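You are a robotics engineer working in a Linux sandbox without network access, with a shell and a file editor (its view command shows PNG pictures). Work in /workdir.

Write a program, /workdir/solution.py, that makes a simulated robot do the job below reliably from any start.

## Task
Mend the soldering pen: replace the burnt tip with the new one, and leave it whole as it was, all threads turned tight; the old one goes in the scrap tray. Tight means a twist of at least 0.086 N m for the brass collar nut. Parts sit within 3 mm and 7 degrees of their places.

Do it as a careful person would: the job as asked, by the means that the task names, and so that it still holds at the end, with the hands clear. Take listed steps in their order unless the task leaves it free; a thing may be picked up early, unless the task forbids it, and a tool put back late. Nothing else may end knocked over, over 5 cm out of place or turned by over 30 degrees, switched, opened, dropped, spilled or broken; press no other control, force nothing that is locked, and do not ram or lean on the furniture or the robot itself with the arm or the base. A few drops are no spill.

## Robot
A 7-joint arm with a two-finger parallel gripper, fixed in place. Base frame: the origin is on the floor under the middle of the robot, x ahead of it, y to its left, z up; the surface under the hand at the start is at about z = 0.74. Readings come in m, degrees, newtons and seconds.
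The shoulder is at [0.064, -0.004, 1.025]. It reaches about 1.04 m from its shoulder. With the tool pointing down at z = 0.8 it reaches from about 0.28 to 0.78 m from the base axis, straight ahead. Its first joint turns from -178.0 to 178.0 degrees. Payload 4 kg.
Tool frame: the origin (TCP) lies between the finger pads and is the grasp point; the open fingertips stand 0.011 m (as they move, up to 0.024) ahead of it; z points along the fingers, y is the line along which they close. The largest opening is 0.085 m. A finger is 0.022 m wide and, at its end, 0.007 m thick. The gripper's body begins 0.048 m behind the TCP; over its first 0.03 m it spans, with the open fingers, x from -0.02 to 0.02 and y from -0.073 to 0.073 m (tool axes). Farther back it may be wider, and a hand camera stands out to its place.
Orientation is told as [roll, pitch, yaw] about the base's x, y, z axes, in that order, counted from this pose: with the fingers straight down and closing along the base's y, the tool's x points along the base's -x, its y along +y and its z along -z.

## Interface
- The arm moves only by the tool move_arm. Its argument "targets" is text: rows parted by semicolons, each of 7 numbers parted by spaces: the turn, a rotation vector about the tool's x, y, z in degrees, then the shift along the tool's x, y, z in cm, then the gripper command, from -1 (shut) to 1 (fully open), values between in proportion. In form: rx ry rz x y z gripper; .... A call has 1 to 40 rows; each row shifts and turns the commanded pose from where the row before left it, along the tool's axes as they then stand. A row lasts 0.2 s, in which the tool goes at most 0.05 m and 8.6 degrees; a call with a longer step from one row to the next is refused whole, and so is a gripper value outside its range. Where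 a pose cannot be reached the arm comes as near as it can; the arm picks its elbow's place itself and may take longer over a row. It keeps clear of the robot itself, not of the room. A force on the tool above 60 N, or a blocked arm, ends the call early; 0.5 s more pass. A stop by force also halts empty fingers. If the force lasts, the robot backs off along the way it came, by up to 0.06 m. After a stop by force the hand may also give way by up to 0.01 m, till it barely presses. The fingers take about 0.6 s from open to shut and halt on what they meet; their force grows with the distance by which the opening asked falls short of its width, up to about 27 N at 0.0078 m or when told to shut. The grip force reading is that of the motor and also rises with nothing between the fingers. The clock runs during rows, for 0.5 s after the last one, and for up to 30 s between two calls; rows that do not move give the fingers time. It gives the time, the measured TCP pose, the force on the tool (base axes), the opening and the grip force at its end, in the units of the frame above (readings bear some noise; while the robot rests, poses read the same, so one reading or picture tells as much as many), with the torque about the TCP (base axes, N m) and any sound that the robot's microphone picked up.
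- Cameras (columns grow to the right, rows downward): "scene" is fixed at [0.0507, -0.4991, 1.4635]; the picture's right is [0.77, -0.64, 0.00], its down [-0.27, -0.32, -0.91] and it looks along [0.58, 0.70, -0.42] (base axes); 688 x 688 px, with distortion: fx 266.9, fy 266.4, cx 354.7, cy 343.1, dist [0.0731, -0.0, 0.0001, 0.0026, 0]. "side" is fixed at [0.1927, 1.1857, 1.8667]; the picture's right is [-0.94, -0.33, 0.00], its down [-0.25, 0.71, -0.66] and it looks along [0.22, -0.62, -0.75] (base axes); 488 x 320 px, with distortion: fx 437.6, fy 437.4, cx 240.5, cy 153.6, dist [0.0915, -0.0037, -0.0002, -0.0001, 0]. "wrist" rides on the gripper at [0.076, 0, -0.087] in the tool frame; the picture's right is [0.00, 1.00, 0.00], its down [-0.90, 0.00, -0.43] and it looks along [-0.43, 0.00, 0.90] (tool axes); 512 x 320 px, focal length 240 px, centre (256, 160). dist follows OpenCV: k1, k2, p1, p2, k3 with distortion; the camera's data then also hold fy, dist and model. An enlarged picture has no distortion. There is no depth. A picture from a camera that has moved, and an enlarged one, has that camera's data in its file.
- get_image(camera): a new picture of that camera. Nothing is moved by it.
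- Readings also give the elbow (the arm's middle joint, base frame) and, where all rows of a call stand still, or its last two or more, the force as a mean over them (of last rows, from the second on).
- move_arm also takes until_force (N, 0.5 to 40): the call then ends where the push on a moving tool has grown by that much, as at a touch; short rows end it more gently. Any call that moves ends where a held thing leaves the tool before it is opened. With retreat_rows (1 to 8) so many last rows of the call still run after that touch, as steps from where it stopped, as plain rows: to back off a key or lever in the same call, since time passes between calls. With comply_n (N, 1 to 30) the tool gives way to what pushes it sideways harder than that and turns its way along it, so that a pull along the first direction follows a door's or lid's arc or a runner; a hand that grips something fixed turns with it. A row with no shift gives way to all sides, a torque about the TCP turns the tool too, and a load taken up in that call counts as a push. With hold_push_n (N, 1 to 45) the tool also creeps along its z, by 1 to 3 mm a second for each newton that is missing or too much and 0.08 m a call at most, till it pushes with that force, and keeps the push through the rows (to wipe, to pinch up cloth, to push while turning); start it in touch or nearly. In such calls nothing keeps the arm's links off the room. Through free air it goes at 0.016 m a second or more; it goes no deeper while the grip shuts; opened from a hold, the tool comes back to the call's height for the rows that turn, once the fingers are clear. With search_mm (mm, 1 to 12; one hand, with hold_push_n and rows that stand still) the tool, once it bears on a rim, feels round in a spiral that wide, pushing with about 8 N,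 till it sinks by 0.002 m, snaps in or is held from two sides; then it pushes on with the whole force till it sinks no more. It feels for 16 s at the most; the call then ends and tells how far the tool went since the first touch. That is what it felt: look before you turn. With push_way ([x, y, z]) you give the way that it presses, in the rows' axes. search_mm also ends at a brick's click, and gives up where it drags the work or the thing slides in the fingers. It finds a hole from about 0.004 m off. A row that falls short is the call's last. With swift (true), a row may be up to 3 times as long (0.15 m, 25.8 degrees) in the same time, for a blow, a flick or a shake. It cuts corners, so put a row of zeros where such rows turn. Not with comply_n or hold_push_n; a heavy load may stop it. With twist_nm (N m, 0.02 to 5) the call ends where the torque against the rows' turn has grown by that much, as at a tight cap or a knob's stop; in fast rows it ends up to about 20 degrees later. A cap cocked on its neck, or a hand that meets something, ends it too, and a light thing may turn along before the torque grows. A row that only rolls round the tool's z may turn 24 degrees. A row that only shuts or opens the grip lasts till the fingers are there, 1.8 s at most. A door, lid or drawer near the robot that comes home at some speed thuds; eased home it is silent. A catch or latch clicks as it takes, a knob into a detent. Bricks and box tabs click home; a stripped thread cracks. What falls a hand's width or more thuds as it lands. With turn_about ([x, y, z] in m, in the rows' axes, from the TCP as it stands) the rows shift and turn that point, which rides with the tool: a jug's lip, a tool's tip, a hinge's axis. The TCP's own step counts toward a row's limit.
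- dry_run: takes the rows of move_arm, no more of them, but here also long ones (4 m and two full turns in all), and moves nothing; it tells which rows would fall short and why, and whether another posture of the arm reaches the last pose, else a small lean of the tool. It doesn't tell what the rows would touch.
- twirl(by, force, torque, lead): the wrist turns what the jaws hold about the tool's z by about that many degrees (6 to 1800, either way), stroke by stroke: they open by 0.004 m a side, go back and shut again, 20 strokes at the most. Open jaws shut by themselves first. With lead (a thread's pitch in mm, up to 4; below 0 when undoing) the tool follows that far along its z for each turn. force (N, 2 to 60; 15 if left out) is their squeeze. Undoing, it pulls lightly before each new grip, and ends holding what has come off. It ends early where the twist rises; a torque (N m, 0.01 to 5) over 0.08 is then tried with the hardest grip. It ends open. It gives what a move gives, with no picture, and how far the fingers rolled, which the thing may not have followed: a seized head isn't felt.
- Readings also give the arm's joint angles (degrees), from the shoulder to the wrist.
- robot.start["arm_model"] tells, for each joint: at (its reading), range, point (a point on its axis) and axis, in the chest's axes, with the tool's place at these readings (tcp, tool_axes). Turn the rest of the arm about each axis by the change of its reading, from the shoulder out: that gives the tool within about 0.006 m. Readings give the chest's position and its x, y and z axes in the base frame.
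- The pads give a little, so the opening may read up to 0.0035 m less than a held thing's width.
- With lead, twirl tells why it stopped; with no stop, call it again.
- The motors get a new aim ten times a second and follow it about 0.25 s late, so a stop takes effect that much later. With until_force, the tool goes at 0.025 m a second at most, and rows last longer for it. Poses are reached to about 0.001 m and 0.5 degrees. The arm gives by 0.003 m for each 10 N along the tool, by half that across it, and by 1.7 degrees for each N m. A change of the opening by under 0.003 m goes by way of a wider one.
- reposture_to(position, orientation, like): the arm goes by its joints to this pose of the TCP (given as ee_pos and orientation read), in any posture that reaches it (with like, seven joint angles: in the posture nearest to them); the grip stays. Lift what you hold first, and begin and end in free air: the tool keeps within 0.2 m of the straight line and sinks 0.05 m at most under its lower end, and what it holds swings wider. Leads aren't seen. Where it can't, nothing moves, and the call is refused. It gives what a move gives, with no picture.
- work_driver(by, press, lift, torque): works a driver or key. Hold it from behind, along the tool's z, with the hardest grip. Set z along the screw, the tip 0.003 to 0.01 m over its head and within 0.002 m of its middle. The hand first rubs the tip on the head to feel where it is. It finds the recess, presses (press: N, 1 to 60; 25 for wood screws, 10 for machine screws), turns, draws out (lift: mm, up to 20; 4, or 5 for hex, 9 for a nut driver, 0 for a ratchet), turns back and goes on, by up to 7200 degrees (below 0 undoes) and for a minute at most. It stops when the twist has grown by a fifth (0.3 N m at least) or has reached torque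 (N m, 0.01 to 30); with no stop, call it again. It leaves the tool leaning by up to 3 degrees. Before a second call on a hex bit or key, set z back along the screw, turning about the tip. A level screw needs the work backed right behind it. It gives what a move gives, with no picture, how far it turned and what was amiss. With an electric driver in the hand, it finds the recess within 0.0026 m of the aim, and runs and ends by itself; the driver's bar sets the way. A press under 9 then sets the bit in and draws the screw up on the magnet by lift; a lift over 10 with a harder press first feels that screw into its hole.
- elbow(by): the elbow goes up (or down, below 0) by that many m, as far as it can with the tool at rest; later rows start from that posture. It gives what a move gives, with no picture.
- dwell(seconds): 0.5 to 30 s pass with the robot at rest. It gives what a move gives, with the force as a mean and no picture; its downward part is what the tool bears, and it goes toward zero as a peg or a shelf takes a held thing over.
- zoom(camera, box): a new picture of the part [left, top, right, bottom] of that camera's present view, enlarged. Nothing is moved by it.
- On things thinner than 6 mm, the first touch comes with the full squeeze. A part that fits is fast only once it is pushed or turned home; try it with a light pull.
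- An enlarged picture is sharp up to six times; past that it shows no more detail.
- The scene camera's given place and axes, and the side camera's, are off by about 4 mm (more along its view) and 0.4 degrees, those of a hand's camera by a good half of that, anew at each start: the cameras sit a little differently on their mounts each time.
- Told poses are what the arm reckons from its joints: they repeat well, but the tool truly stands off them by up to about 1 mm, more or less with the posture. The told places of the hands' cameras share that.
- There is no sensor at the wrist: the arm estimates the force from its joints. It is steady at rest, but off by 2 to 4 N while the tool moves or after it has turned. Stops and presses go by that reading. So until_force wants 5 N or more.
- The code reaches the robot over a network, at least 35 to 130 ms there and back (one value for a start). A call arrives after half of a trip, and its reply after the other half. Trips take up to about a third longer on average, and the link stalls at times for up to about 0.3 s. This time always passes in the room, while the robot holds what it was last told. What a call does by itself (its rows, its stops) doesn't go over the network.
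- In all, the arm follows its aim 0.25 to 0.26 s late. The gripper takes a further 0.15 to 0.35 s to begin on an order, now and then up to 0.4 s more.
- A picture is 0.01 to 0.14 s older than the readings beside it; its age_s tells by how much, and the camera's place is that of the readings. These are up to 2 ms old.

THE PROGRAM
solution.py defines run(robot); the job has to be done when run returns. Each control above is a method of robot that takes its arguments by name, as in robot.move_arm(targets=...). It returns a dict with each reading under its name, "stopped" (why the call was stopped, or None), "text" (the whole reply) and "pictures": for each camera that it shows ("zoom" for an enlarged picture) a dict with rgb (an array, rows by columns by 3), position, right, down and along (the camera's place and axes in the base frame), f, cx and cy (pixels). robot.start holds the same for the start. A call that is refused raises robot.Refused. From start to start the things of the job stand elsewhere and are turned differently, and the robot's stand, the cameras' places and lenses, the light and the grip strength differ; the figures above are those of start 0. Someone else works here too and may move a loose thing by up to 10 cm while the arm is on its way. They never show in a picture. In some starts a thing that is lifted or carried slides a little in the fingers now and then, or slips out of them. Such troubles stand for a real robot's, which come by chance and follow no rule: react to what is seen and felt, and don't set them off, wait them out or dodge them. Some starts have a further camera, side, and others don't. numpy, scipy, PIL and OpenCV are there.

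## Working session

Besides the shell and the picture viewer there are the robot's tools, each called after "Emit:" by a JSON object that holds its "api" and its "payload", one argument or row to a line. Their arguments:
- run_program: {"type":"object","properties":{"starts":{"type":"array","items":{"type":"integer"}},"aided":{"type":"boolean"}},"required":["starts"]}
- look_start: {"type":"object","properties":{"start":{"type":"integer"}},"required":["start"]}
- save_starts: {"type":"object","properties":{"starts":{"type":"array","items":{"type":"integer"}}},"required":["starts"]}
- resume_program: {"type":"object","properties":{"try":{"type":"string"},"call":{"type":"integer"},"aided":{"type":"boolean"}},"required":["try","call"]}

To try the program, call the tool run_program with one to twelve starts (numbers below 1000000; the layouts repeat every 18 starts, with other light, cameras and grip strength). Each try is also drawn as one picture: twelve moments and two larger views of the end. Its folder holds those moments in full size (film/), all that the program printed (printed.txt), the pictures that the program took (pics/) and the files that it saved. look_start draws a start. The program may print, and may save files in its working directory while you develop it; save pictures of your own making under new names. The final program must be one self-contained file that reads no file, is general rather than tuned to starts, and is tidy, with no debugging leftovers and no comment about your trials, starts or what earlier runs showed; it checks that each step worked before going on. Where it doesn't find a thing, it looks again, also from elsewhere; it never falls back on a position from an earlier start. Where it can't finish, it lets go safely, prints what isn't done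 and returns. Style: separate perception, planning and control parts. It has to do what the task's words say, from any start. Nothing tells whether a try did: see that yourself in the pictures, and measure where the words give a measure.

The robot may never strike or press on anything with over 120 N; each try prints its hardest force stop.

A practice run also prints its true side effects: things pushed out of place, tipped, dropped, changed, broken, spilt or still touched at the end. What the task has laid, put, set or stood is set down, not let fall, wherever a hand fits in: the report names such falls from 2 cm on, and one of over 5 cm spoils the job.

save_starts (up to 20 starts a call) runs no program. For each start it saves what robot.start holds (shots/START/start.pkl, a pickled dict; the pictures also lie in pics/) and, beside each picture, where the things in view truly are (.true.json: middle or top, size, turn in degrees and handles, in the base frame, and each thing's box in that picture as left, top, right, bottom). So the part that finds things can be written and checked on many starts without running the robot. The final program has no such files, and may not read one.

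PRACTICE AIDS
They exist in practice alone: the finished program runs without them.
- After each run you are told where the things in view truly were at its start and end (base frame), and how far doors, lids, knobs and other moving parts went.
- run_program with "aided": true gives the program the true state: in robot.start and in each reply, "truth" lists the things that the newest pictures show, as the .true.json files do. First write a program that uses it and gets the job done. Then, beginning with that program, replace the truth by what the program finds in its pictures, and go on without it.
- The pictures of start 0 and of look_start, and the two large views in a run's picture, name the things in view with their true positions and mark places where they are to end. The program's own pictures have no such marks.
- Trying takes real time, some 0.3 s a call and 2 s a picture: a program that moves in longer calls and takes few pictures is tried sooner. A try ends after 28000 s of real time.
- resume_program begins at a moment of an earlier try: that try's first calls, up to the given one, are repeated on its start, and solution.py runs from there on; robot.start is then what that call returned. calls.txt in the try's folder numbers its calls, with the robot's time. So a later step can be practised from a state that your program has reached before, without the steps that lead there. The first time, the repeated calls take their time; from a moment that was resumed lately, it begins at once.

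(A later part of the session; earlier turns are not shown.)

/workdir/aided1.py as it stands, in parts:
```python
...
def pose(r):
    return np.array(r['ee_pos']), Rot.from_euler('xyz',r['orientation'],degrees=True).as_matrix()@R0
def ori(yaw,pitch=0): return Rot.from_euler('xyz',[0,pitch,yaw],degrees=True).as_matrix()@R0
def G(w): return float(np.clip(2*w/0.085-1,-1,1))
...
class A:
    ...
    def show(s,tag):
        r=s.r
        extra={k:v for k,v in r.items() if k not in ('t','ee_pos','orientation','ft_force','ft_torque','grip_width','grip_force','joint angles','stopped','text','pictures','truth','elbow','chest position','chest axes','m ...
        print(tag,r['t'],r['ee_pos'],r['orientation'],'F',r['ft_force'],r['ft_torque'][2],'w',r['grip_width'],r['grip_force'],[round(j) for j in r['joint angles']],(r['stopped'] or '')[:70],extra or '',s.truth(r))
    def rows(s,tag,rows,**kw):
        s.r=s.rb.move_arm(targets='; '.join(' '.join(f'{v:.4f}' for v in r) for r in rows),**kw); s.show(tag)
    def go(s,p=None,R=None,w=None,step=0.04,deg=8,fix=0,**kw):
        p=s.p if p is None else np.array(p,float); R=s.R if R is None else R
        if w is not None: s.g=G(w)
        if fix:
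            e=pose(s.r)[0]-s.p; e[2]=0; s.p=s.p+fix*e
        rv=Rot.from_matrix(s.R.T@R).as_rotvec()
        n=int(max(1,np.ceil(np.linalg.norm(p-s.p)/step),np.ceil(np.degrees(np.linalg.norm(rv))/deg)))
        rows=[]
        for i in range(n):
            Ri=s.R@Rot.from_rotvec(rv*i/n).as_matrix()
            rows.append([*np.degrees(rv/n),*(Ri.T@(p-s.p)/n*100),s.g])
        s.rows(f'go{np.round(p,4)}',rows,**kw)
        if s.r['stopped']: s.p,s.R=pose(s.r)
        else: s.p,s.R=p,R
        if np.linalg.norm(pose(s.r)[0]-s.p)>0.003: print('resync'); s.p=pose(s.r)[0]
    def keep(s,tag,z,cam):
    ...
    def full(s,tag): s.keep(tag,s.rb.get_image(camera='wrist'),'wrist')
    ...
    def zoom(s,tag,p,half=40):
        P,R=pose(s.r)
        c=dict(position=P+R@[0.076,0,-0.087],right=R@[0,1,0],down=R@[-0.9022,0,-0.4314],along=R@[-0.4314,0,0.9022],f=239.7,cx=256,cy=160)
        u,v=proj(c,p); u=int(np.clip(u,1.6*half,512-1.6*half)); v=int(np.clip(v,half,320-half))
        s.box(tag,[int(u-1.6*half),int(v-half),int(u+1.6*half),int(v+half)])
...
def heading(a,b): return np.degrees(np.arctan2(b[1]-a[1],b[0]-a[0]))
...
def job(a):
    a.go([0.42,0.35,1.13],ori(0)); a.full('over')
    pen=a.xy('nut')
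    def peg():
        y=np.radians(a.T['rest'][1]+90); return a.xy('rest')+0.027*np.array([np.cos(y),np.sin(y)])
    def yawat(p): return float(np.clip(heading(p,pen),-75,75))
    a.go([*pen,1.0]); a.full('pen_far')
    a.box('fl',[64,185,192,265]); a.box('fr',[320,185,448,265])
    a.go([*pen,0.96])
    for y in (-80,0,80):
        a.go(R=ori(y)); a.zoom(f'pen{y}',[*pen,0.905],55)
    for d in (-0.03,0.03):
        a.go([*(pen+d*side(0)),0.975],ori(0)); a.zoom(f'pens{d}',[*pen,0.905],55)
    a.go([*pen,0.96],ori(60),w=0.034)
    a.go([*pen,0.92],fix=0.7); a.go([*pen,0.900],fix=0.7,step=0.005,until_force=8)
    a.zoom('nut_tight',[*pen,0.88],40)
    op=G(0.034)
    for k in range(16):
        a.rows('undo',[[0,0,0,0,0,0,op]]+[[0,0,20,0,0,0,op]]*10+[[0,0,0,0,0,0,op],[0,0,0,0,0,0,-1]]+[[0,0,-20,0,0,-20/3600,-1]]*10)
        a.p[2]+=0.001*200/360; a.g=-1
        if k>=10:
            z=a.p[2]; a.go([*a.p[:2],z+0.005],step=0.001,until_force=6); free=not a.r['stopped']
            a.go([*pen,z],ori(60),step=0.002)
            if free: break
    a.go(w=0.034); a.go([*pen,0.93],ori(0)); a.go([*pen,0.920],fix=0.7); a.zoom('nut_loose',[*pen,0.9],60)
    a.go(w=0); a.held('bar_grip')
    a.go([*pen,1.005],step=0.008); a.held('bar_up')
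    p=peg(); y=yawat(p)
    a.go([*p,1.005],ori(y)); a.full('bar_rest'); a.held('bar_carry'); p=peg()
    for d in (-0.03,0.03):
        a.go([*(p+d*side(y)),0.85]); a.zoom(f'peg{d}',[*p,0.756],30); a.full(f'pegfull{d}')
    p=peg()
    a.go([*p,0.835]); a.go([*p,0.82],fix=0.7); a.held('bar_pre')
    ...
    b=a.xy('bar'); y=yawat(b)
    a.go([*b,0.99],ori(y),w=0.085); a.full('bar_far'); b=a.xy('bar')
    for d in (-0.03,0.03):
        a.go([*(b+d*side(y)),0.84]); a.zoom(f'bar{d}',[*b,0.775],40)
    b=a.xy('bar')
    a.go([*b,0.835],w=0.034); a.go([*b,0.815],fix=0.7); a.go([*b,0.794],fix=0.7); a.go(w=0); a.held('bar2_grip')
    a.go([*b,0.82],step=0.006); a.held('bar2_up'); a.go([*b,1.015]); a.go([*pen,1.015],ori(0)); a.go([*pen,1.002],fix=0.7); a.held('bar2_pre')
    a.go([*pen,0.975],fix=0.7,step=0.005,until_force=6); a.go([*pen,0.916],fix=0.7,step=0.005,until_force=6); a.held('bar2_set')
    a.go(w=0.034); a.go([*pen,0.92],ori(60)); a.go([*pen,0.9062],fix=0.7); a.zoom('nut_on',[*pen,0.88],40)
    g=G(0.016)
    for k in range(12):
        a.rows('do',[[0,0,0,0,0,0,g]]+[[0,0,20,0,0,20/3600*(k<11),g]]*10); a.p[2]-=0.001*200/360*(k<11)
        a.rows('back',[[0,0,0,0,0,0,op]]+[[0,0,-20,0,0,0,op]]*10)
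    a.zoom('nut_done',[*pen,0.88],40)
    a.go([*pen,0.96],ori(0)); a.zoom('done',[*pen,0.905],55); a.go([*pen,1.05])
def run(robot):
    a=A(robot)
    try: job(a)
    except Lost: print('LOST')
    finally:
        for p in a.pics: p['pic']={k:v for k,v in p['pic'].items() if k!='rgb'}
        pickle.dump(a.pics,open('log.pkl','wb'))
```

```bash
cd /workdir/runs; sed -n 1,32p 010_start13/printed.txt | cut -c1-220; sed -n 10,24p 010_start6/printed.txt | cut -c1-220; ls 010_start13
```

```text
go[0.42 0.35 1.13] 5.8 [0.4199, 0.3507, 1.1301] [-0.2, 0.1, 0.0] F [-1.1, -1.2, 0.5] -0.16 w 0.0852 0.1 [43, 27, -2, 55, 1, 98, 135]    | rest ([0.395, 0.44, 0.751], -97.0, 0) | tray ([0.352, 0.212, 0.749], -78.0, 0)
go[0.45 0.3  1.  ] 7.4 [0.4495, 0.3001, 1.0] [0.1, 0.1, 0.0] F [-1.7, 1.3, -0.6] -0.09 w 0.0852 0.1 [36, 27, -3, 80, 1, 73, 142]   
go[0.45 0.3  0.96] 8.6 [0.4491, 0.3003, 0.9603] [0.0, 0.1, 0.0] F [0.0, -1.1, -1.2] -0.04 w 0.0852 0.0 [37, 29, -1, 84, 1, 67, 142]   
go[0.45 0.3  0.96] 11.4 [0.45, 0.3008, 0.9604] [-0.2, 0.1, -80.0] F [-0.3, 0.0, 0.1] -0.07 w 0.0852 0.1 [48, 29, 17, 84, -9, 68, 70]   
go[0.45 0.3  0.96] 14.3 [0.4498, 0.3007, 0.9597] [0.2, -0.1, -0.1] F [-0.6, 0.2, -0.6] -0.05 w 0.0852 0.1 [37, 29, -1, 84, 1, 66, 142]   
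go[0.45 0.3  0.96] 17.5 [0.4504, 0.3006, 0.9604] [0.2, -0.3, 79.7] F [1.5, 2.2, 0.1] -0.16 w 0.0852 0.1 [0, 61, -92, 83, 61, 95, 175]   
go[0.45  0.27  0.975] 20.4 [0.4497, 0.2699, 0.9751] [-0.2, -0.1, 0.0] F [-1.7, 1.2, -0.1] -0.15 w 0.0852 0.0 [-4, 49, -79, 85, 48, 85, 105]   
go[0.45  0.33  0.975] 21.5 [0.4501, 0.3302, 0.976] [-0.3, -0.1, 0.1] F [0.0, -0.4, 1.3] -0.01 w 0.0852 0.0 [6, 51, -76, 77, 49, 88, 103]   
go[0.45 0.3  0.96] 23.8 [0.4499, 0.2998, 0.9603] [0.1, 0.0, 60.2] F [-1.8, -0.1, 0.1] -0.12 w 0.0344 0.1 [0, 58, -88, 83, 58, 92, 158]   
go[0.45 0.3  0.92] 24.8 [0.4497, 0.3004, 0.9204] [0.1, 0.0, 60.1] F [-0.7, 4.0, -1.1] 0.08 w 0.0344 0.1 [0, 61, -86, 87, 61, 88, 155]   
go[0.45 0.3  0.9 ] 26.4 [0.4499, 0.3002, 0.9004] [0.1, 0.0, 60.0] F [-1.4, -2.5, 1.1] -0.03 w 0.0344 0.2 [0, 63, -85, 88, 62, 86, 154]   
undo 33.3 [0.4495, 0.2991, 0.9017] [-0.2, 0.1, 60.5] F [-6.8, -4.9, 1.9] -0.14 w 0.0216 36.9 [0, 63, -85, 88, 62, 87, 154]    | nut ([0.45, 0.3, 0.876], 110.0, 0)
undo 40.7 [0.4498, 0.2996, 0.9025] [-0.2, 0.1, 60.3] F [-6.9, -4.7, 2.0] -0.32 w 0.0208 37.0 [0, 63, -86, 88, 63, 87, 154]    | nut ([0.45, 0.3, 0.877], -49.0, 0)
undo 48.4 [0.4493, 0.2988, 0.9034] [-0.1, 0.3, 60.3] F [-5.5, -6.8, 1.6] -0.11 w 0.0216 37.3 [0, 63, -86, 88, 62, 87, 154]    | nut ([0.45, 0.3, 0.877], 152.0, 0)
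undo 56.3 [0.4498, 0.2993, 0.9043] [-0.1, 0.1, 60.2] F [-4.3, -3.6, 1.4] -0.16 w 0.0208 36.4 [0, 63, -86, 88, 62, 87, 154]    | nut ([0.45, 0.3, 0.878], -10.0, 0)
undo 63.8 [0.4498, 0.2991, 0.9046] [0.0, 0.0, 60.2] F [-5.3, -4.9, 0.3] -0.1 w 0.0216 36.8 [0, 63, -86, 88, 62, 87, 154]    | nut ([0.45, 0.3, 0.878], -169.0, 0)
undo 71.6 [0.4499, 0.2994, 0.9065] [-0.1, -0.1, 60.3] F [-5.1, -5.0, 0.9] -0.22 w 0.0208 36.3 [0, 63, -86, 88, 63, 87, 154]    | nut ([0.45, 0.3, 0.879], 28.0, 0)
undo 79.2 [0.451, 0.3003, 0.9109] [0.0, -0.4, 60.1] F [-1.9, -5.1, 3.7] -0.24 w 0.0108 36.4 [-1, 62, -86, 88, 62, 88, 154]    | bar ([0.451, 0.3, 0.902], -91.0, 0) | nut ([0.45, 0.3, 0.879], -133.0, 0) | old ([0.45, 0.3,
undo 86.7 [0.4501, 0.2998, 0.9104] [-0.1, -0.2, 60.2] F [-2.4, -6.8, 3.1] -0.25 w 0.0112 36.9 [0, 62, -86, 88, 62, 88, 154]    | bar ([0.45, 0.3, 0.902], 98.0, 0) | nut ([0.45, 0.3, 0.88], 11.0, 0)
undo 94.2 [0.45, 0.2995, 0.9108] [0.3, -0.1, 60.2] F [-2.0, -6.2, 3.4] -0.3 w 0.0112 37.0 [-1, 62, -86, 87, 62, 88, 155]    | bar ([0.45, 0.3, 0.902], -62.0, 0) | old ([0.45, 0.3, 0.922], -89.0, 0)
undo 101.8 [0.4505, 0.2996, 0.9112] [0.0, -0.1, 60.3] F [-3.9, -4.4, 2.3] -0.22 w 0.0108 37.2 [0, 62, -86, 87, 62, 88, 155]    | bar ([0.451, 0.3, 0.902], 132.0, 0) | nut ([0.45, 0.3, 0.88], 10.0, 0) | old ([0.451, 0.3, 
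undo 109.4 [0.4504, 0.2995, 0.913] [0.4, 0.0, 60.4] F [-7.1, -4.6, 0.1] -0.21 w 0.0112 36.7 [-1, 62, -86, 87, 62, 88, 155]    | bar ([0.451, 0.3, 0.904], -29.0, 0) | nut ([0.45, 0.3, 0.88], 50.0, 0)
go[0.45   0.3    0.9111] 111.2 [0.4506, 0.2992, 0.9149] [0.4, 0.0, 60.4] F [-4.8, -0.6, -3.9] 0.01 w 0.0112 36.9 [-1, 62, -87, 87, 62, 88, 155]    | bar ([0.451, 0.3, 0.906], -29.0, 0)
resync
go[0.45   0.3    0.9061] 112.8 [0.4504, 0.2994, 0.9107] [0.2, -0.1, 60.3] F [-3.5, -2.3, 5.3] 0.01 w 0.0112 36.3 [-1, 62, -86, 88, 62, 88, 155]    | bar ([0.451, 0.3, 0.902], -29.0, 0)
resync
go[0.4504 0.2994 0.9107] 114.6 [0.451, 0.2996, 0.9107] [0.2, -0.1, 60.4] F [1.2, 3.0, 3.5] -0.04 w 0.034 0.0 [0, 62, -86, 87, 62, 88, 155]    | bar ([0.451, 0.3, 0.902], -35.0, 0) | old ([0.451, 0.3, 0.922], -90.0, 1)
go[0.45 0.3  0.93] 116.9 [0.4498, 0.3019, 0.9262] [0.0, -0.1, 0.0] F [1.6, -0.5, 0.1] -0.04 w 0.034 0.0 [1, 54, -76, 86, 52, 81, 101]   
resync
go[0.45 0.3  0.92] 117.7 [0.4494, 0.3002, 0.9198] [0.1, -0.1, 0.1] F [1.6, -0.9, 1.0] 0.05 w 0.034 0.0 [0, 54, -76, 87, 53, 80, 100]   
go[0.45 0.3  0.92] 119.0 [0.4493, 0.2999, 0.9202] [0.1, -0.1, 0.1] F [0.9, -0.2, 1.0] 0.04 w 0.0112 37.0 [0, 54, -76, 87, 53, 80, 100]   
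go[0.45  0.3   1.005] 121.7 [0.4498, 0.2999, 0.9893] [0.4, -0.3, 0.0] F [0.1, 0.1, 2.0] 0.05 w 0.0 27.8 [0, 50, -79, 80, 49, 88, 104] stopped in row 10: the held thing left the tool; the commanded pose is   | bar ([0.45,
go[0.6   0.43  0.975] 17.7 [0.6179, 0.4064, 0.9751] [0.5, -0.2, -30.6] F [1.6, 1.0, 0.6] -0.01 w 0.0853 0.1 [35, 70, -83, 4, 82, 109, 110]  {'out of reach, approached as far as the arm can': 'row 2 (row 2: joint 4 at its
resync
go[0.6  0.4  0.96] 19.9 [0.5995, 0.411, 0.9592] [0.1, -0.5, 29.4] F [-1.1, -1.2, -1.9] 0.06 w 0.0343 0.1 [28, 70, -88, 24, 80, 106, 157]   
resync
go[0.6  0.4  0.92] 20.8 [0.5945, 0.4011, 0.9202] [0.0, -0.6, 29.2] F [-0.8, -2.0, -1.5] 0.19 w 0.0343 0.1 [22, 73, -88, 36, 78, 102, 150]   
resync
go[0.6 0.4 0.9] 22.4 [0.5986, 0.3974, 0.8996] [0.0, -0.5, 29.3] F [0.6, 0.6, -0.3] -0.04 w 0.0343 0.1 [20, 74, -87, 38, 78, 100, 150]   
undo 30.3 [0.6013, 0.4001, 0.9018] [0.3, -1.2, 29.7] F [7.2, 6.7, -0.8] -0.11 w 0.0205 25.0 [21, 68, -66, 38, 58, 92, 154]    | nut ([0.6, 0.4, 0.876], 102.0, 0)
undo 38.8 [0.601, 0.4001, 0.9025] [0.3, -1.0, 29.4] F [3.5, 5.7, -0.5] -0.09 w 0.0216 25.7 [21, 69, -69, 38, 61, 93, 153]    | nut ([0.6, 0.4, 0.877], -56.0, 0)
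undo 47.3 [0.6013, 0.4003, 0.9031] [0.5, -1.2, 29.7] F [6.2, 6.4, -1.7] -0.12 w 0.0205 24.9 [21, 68, -68, 38, 60, 93, 153]    | nut ([0.6, 0.4, 0.877], 139.0, 0)
undo 55.9 [0.6013, 0.4003, 0.9041] [0.4, -1.3, 29.7] F [5.3, 7.9, -0.5] -0.19 w 0.0216 25.2 [21, 69, -69, 38, 61, 93, 153]    | nut ([0.6, 0.4, 0.878], -19.0, 0)
undo 64.6 [0.6017, 0.4004, 0.9052] [0.6, -1.2, 29.6] F [4.7, 6.6, -0.3] -0.15 w 0.0205 25.1 [21, 68, -68, 38, 60, 93, 153]    | nut ([0.6, 0.4, 0.878], 175.0, 0)
undo 73.0 [0.6012, 0.4, 0.9058] [0.4, -0.9, 29.2] F [4.9, 6.1, -2.4] -0.13 w 0.0216 24.7 [22, 68, -67, 37, 59, 93, 153]    | nut ([0.6, 0.4, 0.879], 16.0, 0)
undo 81.3 [0.6018, 0.4006, 0.9069] [0.5, -1.3, 29.6] F [4.7, 7.0, -1.6] -0.05 w 0.0205 24.5 [21, 68, -68, 38, 60, 93, 153]    | nut ([0.6, 0.4, 0.879], -149.0, 0)
undo 89.9 [0.6012, 0.4, 0.9077] [0.4, -1.2, 29.6] F [7.2, 7.3, -0.8] 0.01 w 0.0216 24.9 [21, 68, -68, 38, 60, 93, 154]    | nut ([0.6, 0.4, 0.88], 51.0, 0)
calls.txt
film
film.png
log.pkl
pics
printed.txt
solution.py
```

```bash
cd /workdir; python3 - <<'EOF'
s=open('aided1.py').read()
s=s.replace("for y in (-80,0,80):","for y in (-90,-175,-90,0):")
s=s.replace("e=pose(s.r)[0]-s.p; e[2]=0; s.p=s.p+fix*e","e=pose(s.r)[0]-s.p; s.p=s.p+fix*e")
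s=s.replace("""        if np.linalg.norm(pose(s.r)[0]-s.p)>0.003: print('resync'); s.p=pose(s.r)[0]""",
"""        if np.linalg.norm(pose(s.r)[0]-s.p)>0.004 or Rot.from_matrix(s.R.T@pose(s.r)[1]).magnitude()>0.03: print('resync'); s.p,s.R=pose(s.r)""")
i=s.index("    a.go([*pen,0.96],ori(60),w=0.034)"); j=s.index("    a.go(w=0.034); a.go([*pen,0.93],ori(0))")
s=s[:i]+"""    a.go([*pen,0.96],ori(0),w=0.034)
    a.go([*pen,0.92],fix=0.7); a.go([*pen,0.900],fix=0.7,step=0.005,until_force=8)
    a.zoom('nut_tight',[*pen,0.88],40)
    op=G(0.034)
    for k in range(16):
        a.rows('back',[[0,0,0,0,0,0,op]]+[[0,0,20,0,0,0,op]]*10); a.R=ori(-200); a.g=op
        a.go([*pen,0.900],fix=0.7)
        a.rows('undo',[[0,0,0,0,0,0,-1]]+[[0,0,-20,0,0,-20/3600,-1]]*10); a.R=ori(0)
        a.p[2]+=0.001*200/360; a.g=-1
        if k>=10:
            z=a.p[2]; a.go([*a.p[:2],z+0.005],step=0.001,until_force=6); free=not a.r['stopped']
            a.go([*pen,z],ori(0),step=0.002)
            if free: break
    a.go(w=0.034); a.go([*pen,0.96],ori(0)); a.r=a.rb.elbow(by=0.3); a.show('elbow')
"""+s[j:]
s=s.replace("def yawat(p): return float(np.clip(heading(p,pen),-75,75))","def yawat(p): return float(np.clip(heading(p,pen),-75,0))")
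s=s.replace("a.go([*pen,0.92],ori(60)); a.go([*pen,0.9062],fix=0.7)","a.go([*pen,0.91],ori(0)); a.go([*pen,0.9005],fix=0.7)")
s=s.replace("""+[[0,0,-20,0,0,0,op]]*10)
""","""+[[0,0,-20,0,0,0,op]]*10); a.go([*pen,0.9005],fix=0.7)
""")
s=s.replace("    a.go([*pen,1.0]); a.full('pen_far')","    a.go([*pen,1.0]); a.r=a.rb.elbow(by=0.3); a.show('elbow'); a.full('pen_far')")
s=s.replace("    except Lost: print('LOST')","    except Lost: print('LOST')\n    else: print('.'*1500)")
open('aided1.py','w').write(s)
EOF
cp aided1.py solution.py
```

```text
(no output)
```

Emit:
{"api": "run_program", "payload": {
  "starts": [0,1,2,3,6,7,9,13],
  "aided": true
}}

```text
start 0: the program crashed; ended at 148 s after 83 calls; force stops 0; side effects: it barrel is still touched; picture: runs/011_start0/film.png
truly, at the start (base frame, m): new tip middle [0.461, 0.588, 0.772], turned -84.0 degrees; steel barrel middle [0.5, 0.45, 0.902], turned -90.0 degrees; brass collar nut middle [0.5, 0.45, 0.875], turned -90.0 degrees; scrap top [0.395, 0.442, 0.744], turned -178.0 degrees; yellow patch plug middle [0.335, 0.124, 0.746], turned 0.0 degrees; blue patch plug middle [0.382, 0.134, 0.746], turned 0.0 degrees; red patch plug middle [0.476, 0.137, 0.746], turned 0.0 degrees; scrap tray middle [0.395, 0.442, 0.749], turned -178.0 degrees
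truly, at the end (base frame, m): new tip middle [0.461, 0.588, 0.772], turned -84.0 degrees; steel barrel middle [0.526, 0.538, 0.908], turned -117.0 degrees; brass collar nut middle [0.527, 0.539, 0.882], turned -96.0 degrees; burnt tip middle [0.5, 0.45, 0.922], turned -90.0 degrees; scrap top [0.395, 0.442, 0.744], turned -178.0 degrees; wooden tip rest middle [0.531, 0.595, 0.751], turned -84.0 degrees; scrap tray middle [0.395, 0.442, 0.749], turned -178.0 degrees; tip leaflet middle [0.814, 0.39, 0.873], turned -99.0 degrees; blue staff t-shirt middle [0.46, 0.936, 0.784], its own corners (two of the hem, then the upper outer ends) [[0.472, 0.866, 0.741], [0.468, 1.077, 0.749], [0.522, 0.99, 0.741], [0.511, 0.951, 0.741]], the middle of its top edge [0.533, 1.006, 0.741], 14% lying open; red patch plug middle [0.476, 0.137, 0.746], turned 0.0 degrees

resync
   pic peg-0.03  | bar ([0.52, 0.528, 0.932], -117.0, 1) | nut ([0.521, 0.528, 0.906], -96.0, 1)
   pic pegfull-0.03  | bar ([0.521, 0.527, 0.933], -117.0, 1) | nut ([0.522, 0.527, 0.906], -96.0, 1)
go[0.5868 0.6056 0.85  ] 144.3 [0.5221, 0.5293, 0.9469] [0.9, -0.1, -24.5] F [0.0, -0.9, -1.4] 0.01 w 0.0111 27.0 [49, 71, 20, 2, -20, 107, 107]  {'out of reach, approached as far as the arm can': 'row 1 (row 1: joint 4 at its end (1 is at the shoulder); short by 0.031 m and 0.0 degrees)'}  | bar ([0.522, 0.53, 0.928], -117.0, 1) | nut ([0.523, 0.53, 0.901], -96.0, 1)
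resync
   pic pegfull0.03  | nut ([0.523, 0.53, 0.902], -96.0, 1)
go[0.5579 0.5978 0.835 ] 146.0 [0.524, 0.5337, 0.9376] [1.2, -0.2, -24.5] F [-0.3, -1.9, 0.0] -0.08 w 0.0111 26.9 [49, 71, 22, 2, -22, 106, 107]  {'out of reach, approached as far as the arm can': 'row 1 (row 1: joint 4 at its end (1 is at the shoulder); short by 0.023 m and 0.0 degrees)'}  | bar ([0.524, 0.534, 0.918], -117.0, 1) | nut ([0.525, 0.534, 0.892], -96.0, 1)
resync
go[0.5579 0.5978 0.82  ] 147.2 [0.5258, 0.5379, 0.9272] [1.4, -0.3, -24.4] F [-0.2, -2.7, -0.3] 0.08 w 0.0111 26.3 [49, 72, 22, 1, -22, 105, 107]  {'out of reach, approached as far as the arm can': 'row 1 (row 1: joint 4 at its end (1 is at the shoulder); short by 0.023 m and 0.0 degrees)'}  | bar ([0.526, 0.538, 0.908], -117.0, 1) | nut ([0.527, 0.539, 0.882], -96.0, 1)
resync
Traceback (most recent call last):
  File "solution.py", line 137, in run
    try: job(a)
         ~~~^^^
  File "solution.py", line 101, in job
    a.go([*p,0.790],fix=0.7,step=0.003,until_force=6); a.held('bar_set')
    ~~~~^^^^^^^^^^^^^^^^^^^^^^^^^^^^^^^^^^^^^^^^^^^^^
  File "solution.py", line 43, in go
    s.rows(f'go{np.round(p,4)}',rows,**kw)
    ~~~~~~^^^^^^^^^^^^^^^^^^^^^^^^^^^^^^^^
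  File "solution.py", line 31, in rows
    s.r=s.rb.move_arm(targets='; '.join(' '.join(f'{v:.4f}' for v in r) for r in rows),**kw); s.show(tag)
        ~~~~~~~~~~~~~^^^^^^^^^^^^^^^^^^^^^^^^^^^^^^^^^^^^^^^^^^^^^^^^^^^^^^^^^^^^^^^^^^^^^^^
Refused: the rows must be a list of 1 to 40 entries

start 1: the program ran to its end; ended at 331 s after 200 calls; force stops 0; side effects: none; picture: runs/011_start1/film.png
truly, at the start (base frame, m): new tip middle [0.308, 0.626, 0.772], turned -100.0 degrees; steel barrel middle [0.45, 0.45, 0.902], turned -90.0 degrees; brass collar nut middle [0.45, 0.45, 0.875], turned -90.0 degrees; scrap top [0.416, 0.284, 0.744], turned -115.0 degrees; yellow patch plug middle [0.285, 0.124, 0.746], turned 0.0 degrees; blue patch plug middle [0.332, 0.134, 0.746], turned 0.0 degrees; scrap tray middle [0.416, 0.284, 0.749], turned -115.0 degrees
truly, at the end (base frame, m): new tip middle [0.45, 0.45, 0.922], turned -49.0 degrees; steel barrel middle [0.449, 0.45, 0.902], turned -86.0 degrees; brass collar nut middle [0.45, 0.45, 0.875], turned -93.0 degrees; burnt tip middle [0.416, 0.284, 0.766], turned -103.0 degrees; scrap top [0.416, 0.284, 0.744], turned -115.0 degrees; tip leaflet middle [0.711, 0.438, 0.873], turned -93.0 degrees; scrap tray middle [0.416, 0.284, 0.749], turned -115.0 degrees; wooden tip rest middle [0.378, 0.614, 0.751], turned -100.0 degrees; red patch plug middle [0.426, 0.137, 0.746], turned 0.0 degrees
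0.45, 0.875], -89.0, 0)
back 318.4 [0.4502, 0.4497, 0.8999] [0.0, -0.1, 0.1] F [0.0, -0.3, -0.5] -0.15 w 0.034 0.1 [23, 65, -75, 63, 61, 89, 98]   
go[0.45   0.45   0.9005] 319.2 [0.4492, 0.45, 0.8996] [0.0, -0.1, 0.1] F [0.1, -0.1, -1.1] -0.19 w 0.034 0.0 [23, 65, -75, 64, 61, 89, 97]   
do 322.9 [0.4493, 0.4503, 0.9014] [-0.1, 0.1, 159.7] F [-0.9, 3.7, 3.4] 0.41 w 0.0208 22.2 [76, 57, 66, 66, -50, 84, -39]    | nut ([0.45, 0.45, 0.875], -93.0, 0)
back 326.7 [0.449, 0.4505, 0.9002] [0.0, -0.1, 0.1] F [0.8, -1.0, -0.3] -0.17 w 0.034 0.1 [23, 65, -75, 63, 61, 89, 98]   
go[0.45   0.45   0.9005] 327.5 [0.4502, 0.4504, 0.9008] [0.0, -0.1, 0.1] F [1.6, -1.9, -0.5] -0.09 w 0.034 0.1 [23, 65, -75, 63, 61, 89, 98]   
go[0.45 0.45 0.96] 329.4 [0.4508, 0.45, 0.9591] [0.0, -0.1, 0.1] F [-0.9, -1.5, -1.0] -0.03 w 0.034 0.1 [25, 60, -75, 57, 58, 95, 101]   
go[0.45 0.45 1.05] 330.7 [0.4504, 0.4493, 1.0495] [0.1, -0.1, 0.1] F [-0.9, -0.8, -1.9] -0.42 w 0.034 0.2 [29, 56, -76, 43, 56, 106, 107]   
.........................................................................................................................................................................................................................................................................................................................................................................................................................................................................................................................................................................................................................................................................................................................................................................................................................................................................................................................................................................................................................................................................................................................................................................................................................................................................................................................................................................................................................................................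...................................................................................................

start 2: the program ran to its end; ended at 323 s after 200 calls; force stops 0; side effects: none; picture: runs/011_start2/film.png
truly, at the start (base frame, m): new tip middle [0.504, 0.52, 0.772], turned -109.0 degrees; steel barrel middle [0.55, 0.4, 0.902], turned -90.0 degrees; brass collar nut middle [0.55, 0.4, 0.875], turned -90.0 degrees; burnt tip middle [0.55, 0.4, 0.922], turned -90.0 degrees; scrap top [0.513, 0.235, 0.744], turned -126.0 degrees
truly, at the end (base frame, m): new tip middle [0.55, 0.4, 0.922], turned -35.0 degrees; steel barrel middle [0.55, 0.4, 0.902], turned -64.0 degrees; brass collar nut middle [0.55, 0.4, 0.875], turned -61.0 degrees; burnt tip middle [0.514, 0.237, 0.766], turned -103.0 degrees; scrap top [0.513, 0.235, 0.744], turned -126.0 degrees; wooden tip rest middle [0.571, 0.498, 0.751], turned -108.0 degrees; scrap tray middle [0.513, 0.235, 0.749], turned -126.0 degrees; tip leaflet middle [0.855, 0.363, 0.873], turned -75.0 degrees; red patch plug middle [0.526, 0.087, 0.746], turned 0.0 degrees
4, 0.875], -54.0, 0)
back 311.3 [0.5494, 0.4005, 0.8997] [0.4, 0.2, 0.3] F [0.9, 0.0, -2.3] -0.01 w 0.0338 0.1 [18, 66, -69, 52, 58, 90, 115]   
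go[0.55   0.4    0.9005] 312.1 [0.5501, 0.3997, 0.8991] [0.3, 0.2, 0.1] F [1.2, -0.9, -1.6] 0.07 w 0.0338 0.0 [18, 66, -69, 52, 58, 90, 115]   
do 315.9 [0.5508, 0.3986, 0.9011] [-0.2, 0.2, 159.4] F [-6.6, -2.5, -4.2] -0.52 w 0.0209 17.3 [62, 62, 69, 55, -56, 90, -33]    | nut ([0.55, 0.4, 0.875], -61.0, 0)
back 320.1 [0.5504, 0.3996, 0.8998] [0.3, -0.1, 0.2] F [1.4, -0.4, -1.7] -0.05 w 0.0338 0.0 [18, 65, -69, 52, 58, 89, 114]   
go[0.55   0.4    0.9005] 320.9 [0.5491, 0.4, 0.9003] [0.3, -0.1, 0.0] F [0.5, 0.2, -1.6] -0.1 w 0.0346 0.1 [18, 65, -68, 52, 58, 89, 114]   
go[0.55 0.4  0.96] 321.9 [0.5497, 0.3995, 0.9597] [0.3, 0.0, -0.1] F [1.8, 0.4, -3.1] -0.04 w 0.0338 0.2 [21, 62, -68, 45, 55, 96, 118]   
go[0.55 0.4  1.05] 323.2 [0.5495, 0.3991, 1.0502] [0.2, 0.1, 0.0] F [0.3, 0.2, -1.6] -0.09 w 0.0338 0.0 [28, 58, -66, 26, 55, 109, 127]   
............................................................................................................................................................................................................................................................................................................................................................................................................................................................................................................................................................................................................................................................................................................................................................................................................................................................................................................................................................................................................................................................................................................................................................................................................................................................................................................................................................................................................................................................................................................................................................

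start 3: the program ran to its end; ended at 325 s after 200 calls; force stops 0; side effects: none; picture: runs/011_start3/film.png
truly, at the start (base frame, m): new tip middle [0.382, 0.323, 0.772], turned -67.0 degrees; steel barrel middle [0.5, 0.25, 0.902], turned -90.0 degrees; brass collar nut middle [0.5, 0.25, 0.875], turned -90.0 degrees; scrap top [0.476, 0.098, 0.744], turned -99.0 degrees
truly, at the end (base frame, m): new tip middle [0.5, 0.25, 0.922], turned -34.0 degrees; steel barrel middle [0.499, 0.25, 0.902], turned -89.0 degrees; brass collar nut middle [0.5, 0.25, 0.875], turned -91.0 degrees; burnt tip middle [0.477, 0.098, 0.766], turned -89.0 degrees; scrap top [0.476, 0.098, 0.744], turned -99.0 degrees; wooden tip rest middle [0.447, 0.351, 0.751], turned -67.0 degrees; tip leaflet middle [0.74, 0.229, 0.873], turned -100.0 degrees; scrap tray middle [0.476, 0.098, 0.749], turned -99.0 degrees; red patch plug middle [0.476, -0.063, 0.746], turned 0.0 degrees
 0.25, 0.875], -86.0, 0)
back 312.4 [0.4999, 0.2508, 0.8992] [0.1, 0.0, 0.5] F [0.0, -0.4, 1.0] -0.27 w 0.0344 0.0 [-4, 53, -67, 86, 49, 75, 113]   
go[0.5    0.25   0.9005] 313.2 [0.4993, 0.2503, 0.9003] [0.1, 0.0, 0.4] F [0.1, -0.3, 0.2] -0.25 w 0.0344 0.0 [-4, 52, -67, 86, 49, 75, 113]   
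do 316.9 [0.5002, 0.2499, 0.9017] [-0.1, 0.3, 160.2] F [-0.2, -2.4, -1.2] 0.1 w 0.0208 11.6 [68, 54, 77, 89, -53, 80, -7]    | nut ([0.5, 0.25, 0.875], -91.0, 0)
back 320.5 [0.5007, 0.2497, 0.9006] [0.2, -0.2, 0.5] F [-0.3, -0.5, -0.6] -0.03 w 0.034 0.1 [-5, 53, -68, 86, 50, 75, 113]   
go[0.5    0.25   0.9005] 321.3 [0.499, 0.2505, 0.8999] [0.0, -0.1, 0.2] F [0.4, 0.0, -0.1] -0.08 w 0.034 0.0 [-4, 52, -67, 86, 49, 75, 112]   
go[0.5  0.25 0.96] 323.2 [0.4997, 0.2504, 0.96] [0.0, -0.1, 0.2] F [-1.2, -0.4, 1.2] -0.21 w 0.034 0.0 [-4, 48, -70, 80, 45, 82, 116]   
go[0.5  0.25 1.05] 324.5 [0.4995, 0.2493, 1.0501] [0.1, -0.1, 0.2] F [0.2, -0.7, 0.4] -0.07 w 0.034 0.0 [-3, 44, -73, 68, 42, 94, 120]   
............................................................................................................................................................................................................................................................................................................................................................................................................................................................................................................................................................................................................................................................................................................................................................................................................................................................................................................................................................................................................................................................................................................................................................................................................................................................................................................................................................................................................................................................................................................................................................

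start 6: the program ran to its end; ended at 344 s after 200 calls; force stops 0; side effects: none; picture: runs/011_start6/film.png
truly, at the start (base frame, m): new tip middle [0.465, 0.458, 0.772], turned -71.0 degrees; steel barrel middle [0.6, 0.4, 0.902], turned -90.0 degrees; brass collar nut middle [0.6, 0.4, 0.875], turned -90.0 degrees; scrap top [0.582, 0.227, 0.744], turned -71.0 degrees; yellow patch plug middle [0.435, 0.074, 0.746], turned 0.0 degrees; blue patch plug middle [0.482, 0.084, 0.746], turned 0.0 degrees; scrap tray middle [0.582, 0.227, 0.749], turned -71.0 degrees
truly, at the end (base frame, m): new tip middle [0.6, 0.4, 0.922], turned -51.0 degrees; steel barrel middle [0.6, 0.4, 0.902], turned -64.0 degrees; brass collar nut middle [0.6, 0.4, 0.875], turned -68.0 degrees; burnt tip middle [0.582, 0.228, 0.766], turned -88.0 degrees; scrap top [0.582, 0.227, 0.744], turned -71.0 degrees; wooden tip rest middle [0.531, 0.481, 0.751], turned -71.0 degrees; tip leaflet middle [0.856, 0.376, 0.873], turned -96.0 degrees; scrap tray middle [0.582, 0.227, 0.749], turned -71.0 degrees; red patch plug middle [0.576, 0.087, 0.746], turned 0.0 degrees; blue patch plug middle [0.482, 0.084, 0.746], turned 0.0 degrees
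   
go[0.6    0.4    0.9005] 332.2 [0.5995, 0.4, 0.9011] [0.0, 0.0, -0.2] F [-0.1, 0.8, 0.1] -0.23 w 0.034 0.1 [25, 65, -49, 36, 43, 89, 128]   
do 336.5 [0.5993, 0.4004, 0.9013] [0.3, 0.0, 159.7] F [6.4, 5.1, 5.1] -0.18 w 0.0216 14.6 [49, 62, 48, 38, -41, 90, -42]    | nut ([0.6, 0.4, 0.875], -68.0, 0)
back 340.7 [0.5999, 0.4001, 0.9003] [0.0, 0.0, 0.0] F [-0.5, 1.3, 0.1] -0.1 w 0.0335 0.0 [25, 65, -49, 36, 43, 89, 129]   
go[0.6    0.4    0.9005] 341.5 [0.5997, 0.4001, 0.9005] [0.0, 0.0, -0.2] F [-0.3, 1.7, 0.1] 0.0 w 0.0335 0.0 [25, 65, -48, 36, 43, 90, 129]   
go[0.6  0.4  0.96] 342.5 [0.5999, 0.4003, 0.9604] [0.1, 0.0, -0.3] F [0.4, 1.2, -0.5] -0.13 w 0.0335 0.0 [28, 63, -48, 26, 42, 98, 133]   
go[0.6  0.4  1.05] 343.6 [0.5989, 0.3999, 1.016] [0.1, 0.0, -0.1] F [0.0, 0.5, -1.2] -0.15 w 0.0335 0.0 [36, 66, -44, 2, 44, 113, 142]  {'out of reach, approached as far as the arm can': 'row 2 (row 2: joint 4 at its end (1 is at the shoulder); short by 0.004 m and 0.0 degrees)'} 
resync
.........................................................................................................................................................................................................................................................................................................................................................................................................................................................................................................................................................................................................................................................................................................................................................................................................................................................................................................................................................................................................................................................................................................................................................................................................................................................................................................................................................................................................................................................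...................................................................................................

start 7: the program ran to its end; ended at 314 s after 200 calls; force stops 0; side effects: none; picture: runs/011_start7/film.png
truly, at the start (base frame, m): new tip middle [0.452, 0.327, 0.772], turned -87.0 degrees; steel barrel middle [0.55, 0.25, 0.902], turned -90.0 degrees; brass collar nut middle [0.55, 0.25, 0.875], turned -90.0 degrees; scrap top [0.535, 0.078, 0.744], turned -97.0 degrees
truly, at the end (base frame, m): new tip middle [0.55, 0.25, 0.922], turned -48.0 degrees; steel barrel middle [0.55, 0.25, 0.902], turned -67.0 degrees; brass collar nut middle [0.55, 0.25, 0.875], turned -91.0 degrees; burnt tip middle [0.534, 0.077, 0.766], turned -104.0 degrees; scrap top [0.535, 0.078, 0.744], turned -97.0 degrees; tip leaflet middle [0.766, 0.213, 0.873], turned -86.0 degrees; wooden tip rest middle [0.523, 0.332, 0.751], turned -86.0 degrees; scrap tray middle [0.535, 0.078, 0.749], turned -97.0 degrees; red patch plug middle [0.526, -0.063, 0.746], turned 0.0 degrees
7, 0.8988] [-0.2, 0.0, 0.3] F [1.9, -0.3, -2.4] -0.04 w 0.0343 0.1 [-4, 60, -72, 75, 56, 83, 116]    | nut ([0.55, 0.25, 0.875], -88.0, 0)
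go[0.55   0.25   0.9005] 302.3 [0.5498, 0.2506, 0.9003] [-0.3, 0.0, 0.2] F [1.4, 0.0, -1.3] -0.01 w 0.0343 0.1 [-4, 60, -72, 75, 56, 83, 116]   
do 306.0 [0.5501, 0.25, 0.9016] [0.1, 0.1, 160.1] F [-2.6, -5.3, 0.2] -0.28 w 0.0204 11.9 [60, 55, 70, 78, -51, 81, -11]    | nut ([0.55, 0.25, 0.875], -91.0, 0)
back 310.4 [0.5495, 0.2496, 0.9006] [-0.2, -0.1, 0.4] F [0.3, -1.8, -1.3] -0.12 w 0.0341 0.1 [-4, 60, -73, 75, 56, 83, 116]   
go[0.55   0.25   0.9005] 311.2 [0.55, 0.2506, 0.9004] [-0.4, -0.1, 0.1] F [0.8, -2.4, -0.5] -0.16 w 0.0341 0.1 [-4, 60, -72, 75, 56, 83, 116]   
go[0.55 0.25 0.96] 312.2 [0.5498, 0.2505, 0.9603] [-0.3, -0.1, 0.1] F [0.3, -0.1, -0.5] -0.06 w 0.0341 0.0 [-3, 55, -74, 69, 52, 89, 119]   
go[0.55 0.25 1.05] 313.5 [0.5503, 0.2506, 1.0505] [-0.2, 0.0, 0.2] F [0.9, -0.3, -1.5] -0.24 w 0.0341 0.0 [1, 51, -76, 56, 50, 101, 124]   
............................................................................................................................................................................................................................................................................................................................................................................................................................................................................................................................................................................................................................................................................................................................................................................................................................................................................................................................................................................................................................................................................................................................................................................................................................................................................................................................................................................................................................................................................................................................................................

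start 9: the program ran to its end; ended at 311 s after 200 calls; force stops 0; side effects: none; picture: runs/011_start9/film.png
truly, at the start (base frame, m): new tip middle [0.312, 0.514, 0.772], turned -77.0 degrees; steel barrel middle [0.4, 0.4, 0.902], turned -90.0 degrees; brass collar nut middle [0.4, 0.4, 0.875], turned -90.0 degrees; scrap top [0.287, 0.291, 0.744], turned -77.0 degrees; scrap tray middle [0.287, 0.291, 0.749], turned -77.0 degrees
truly, at the end (base frame, m): new tip middle [0.401, 0.4, 0.922], turned -20.0 degrees; steel barrel middle [0.401, 0.4, 0.902], turned -88.0 degrees; brass collar nut middle [0.4, 0.4, 0.875], turned -95.0 degrees; burnt tip middle [0.287, 0.291, 0.766], turned -88.0 degrees; scrap top [0.287, 0.291, 0.744], turned -77.0 degrees; wooden tip rest middle [0.382, 0.531, 0.751], turned -77.0 degrees; scrap tray middle [0.287, 0.291, 0.749], turned -77.0 degrees; tip leaflet middle [0.667, 0.38, 0.873], turned -83.0 degrees; red patch plug middle [0.376, 0.087, 0.746], turned 0.0 degrees
([0.4, 0.4, 0.875], -89.0, 0)
back 298.1 [0.4005, 0.4007, 0.8994] [0.0, 0.1, 0.4] F [0.9, -0.3, -0.6] 0.01 w 0.034 0.1 [17, 57, -71, 81, 53, 79, 92]   
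go[0.4    0.4    0.9005] 298.9 [0.3996, 0.3996, 0.9002] [-0.1, 0.1, 0.2] F [-2.4, 0.5, -1.6] -0.02 w 0.034 0.2 [17, 56, -71, 81, 53, 79, 92]   
do 302.5 [0.4003, 0.4002, 0.9015] [-0.3, 0.1, 160.0] F [2.1, -4.5, -2.0] -0.18 w 0.0208 19.4 [86, 53, 73, 84, -51, 79, -30]    | nut ([0.4, 0.4, 0.875], -95.0, 0)
back 306.8 [0.3982, 0.4008, 0.8996] [0.1, -0.2, 0.2] F [-0.1, 0.1, -0.1] -0.09 w 0.034 0.0 [17, 56, -71, 82, 53, 79, 91]   
go[0.4    0.4    0.9005] 308.3 [0.4008, 0.3994, 0.9011] [0.1, -0.2, 0.2] F [1.0, 0.0, -1.1] -0.02 w 0.034 0.0 [16, 56, -71, 81, 53, 79, 92]   
go[0.4  0.4  0.96] 309.4 [0.4005, 0.4, 0.9607] [0.2, -0.2, 0.2] F [-0.3, 0.8, -1.2] -0.06 w 0.034 0.0 [17, 52, -73, 76, 49, 86, 95]   
go[0.4  0.4  1.05] 310.6 [0.3999, 0.3999, 1.0507] [0.2, -0.2, 0.2] F [0.9, 0.2, -1.7] -0.06 w 0.034 0.1 [19, 47, -75, 64, 46, 97, 100]   
............................................................................................................................................................................................................................................................................................................................................................................................................................................................................................................................................................................................................................................................................................................................................................................................................................................................................................................................................................................................................................................................................................................................................................................................................................................................................................................................................................................................................................................................................................................................................................

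start 13: the program ran to its end; ended at 331 s after 200 calls; force stops 0; side effects: none; picture: runs/011_start13/film.png
truly, at the start (base frame, m): new tip middle [0.326, 0.449, 0.772], turned -97.0 degrees; steel barrel middle [0.45, 0.3, 0.902], turned -90.0 degrees; brass collar nut middle [0.45, 0.3, 0.875], turned -90.0 degrees; burnt tip middle [0.45, 0.3, 0.922], turned -90.0 degrees; scrap top [0.352, 0.212, 0.744], turned -78.0 degrees; blue patch plug middle [0.332, -0.016, 0.746], turned 0.0 degrees; red patch plug middle [0.426, -0.013, 0.746], turned 0.0 degrees
truly, at the end (base frame, m): new tip middle [0.451, 0.3, 0.922], turned -49.0 degrees; steel barrel middle [0.451, 0.3, 0.902], turned -98.0 degrees; brass collar nut middle [0.45, 0.3, 0.875], turned -83.0 degrees; burnt tip middle [0.353, 0.212, 0.766], turned -86.0 degrees; scrap top [0.352, 0.212, 0.744], turned -78.0 degrees; scrap tray middle [0.352, 0.212, 0.749], turned -78.0 degrees; wooden tip rest middle [0.397, 0.441, 0.751], turned -97.0 degrees; tip leaflet middle [0.752, 0.247, 0.873], turned -106.0 degrees; red patch plug middle [0.426, -0.013, 0.746], turned 0.0 degrees
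, 0.875], -70.0, 0)
back 318.8 [0.45, 0.3005, 0.8991] [0.0, -0.1, 0.3] F [2.3, -0.1, -1.9] -0.06 w 0.0344 0.1 [3, 50, -66, 88, 48, 73, 104]   
go[0.45   0.3    0.9005] 319.6 [0.4497, 0.3004, 0.8998] [-0.2, 0.0, 0.1] F [2.1, -0.8, -2.4] -0.06 w 0.0344 0.0 [3, 50, -66, 88, 47, 73, 104]   
do 323.3 [0.4498, 0.2999, 0.9018] [-0.1, 0.4, 160.2] F [3.1, -2.6, 0.2] 0.38 w 0.0212 22.3 [78, 53, 78, 92, -53, 79, -13]    | nut ([0.45, 0.3, 0.875], -83.0, 0)
back 327.0 [0.4497, 0.3002, 0.9001] [-0.2, -0.1, 0.0] F [-0.3, 1.6, -1.1] -0.03 w 0.0344 0.1 [3, 50, -66, 88, 48, 73, 104]   
go[0.45   0.3    0.9005] 327.8 [0.4494, 0.3003, 0.9002] [-0.2, -0.1, 0.1] F [-0.6, 1.9, -0.9] -0.04 w 0.0344 0.1 [3, 50, -66, 88, 48, 73, 104]   
go[0.45 0.3  0.96] 329.6 [0.4503, 0.2999, 0.9591] [-0.2, -0.1, 0.1] F [1.3, -0.8, 0.6] -0.22 w 0.0344 0.1 [2, 46, -69, 83, 43, 80, 108]   
go[0.45 0.3  1.05] 330.9 [0.4495, 0.2996, 1.0501] [-0.1, -0.2, 0.1] F [1.4, 0.6, 1.2] -0.03 w 0.0344 0.0 [4, 41, -71, 72, 39, 92, 113]   
.........................................................................................................................................................................................................................................................................................................................................................................................................................................................................................................................................................................................................................................................................................................................................................................................................................................................................................................................................................................................................................................................................................................................................................................................................................................................................................................................................................................................................................................................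...................................................................................................
```

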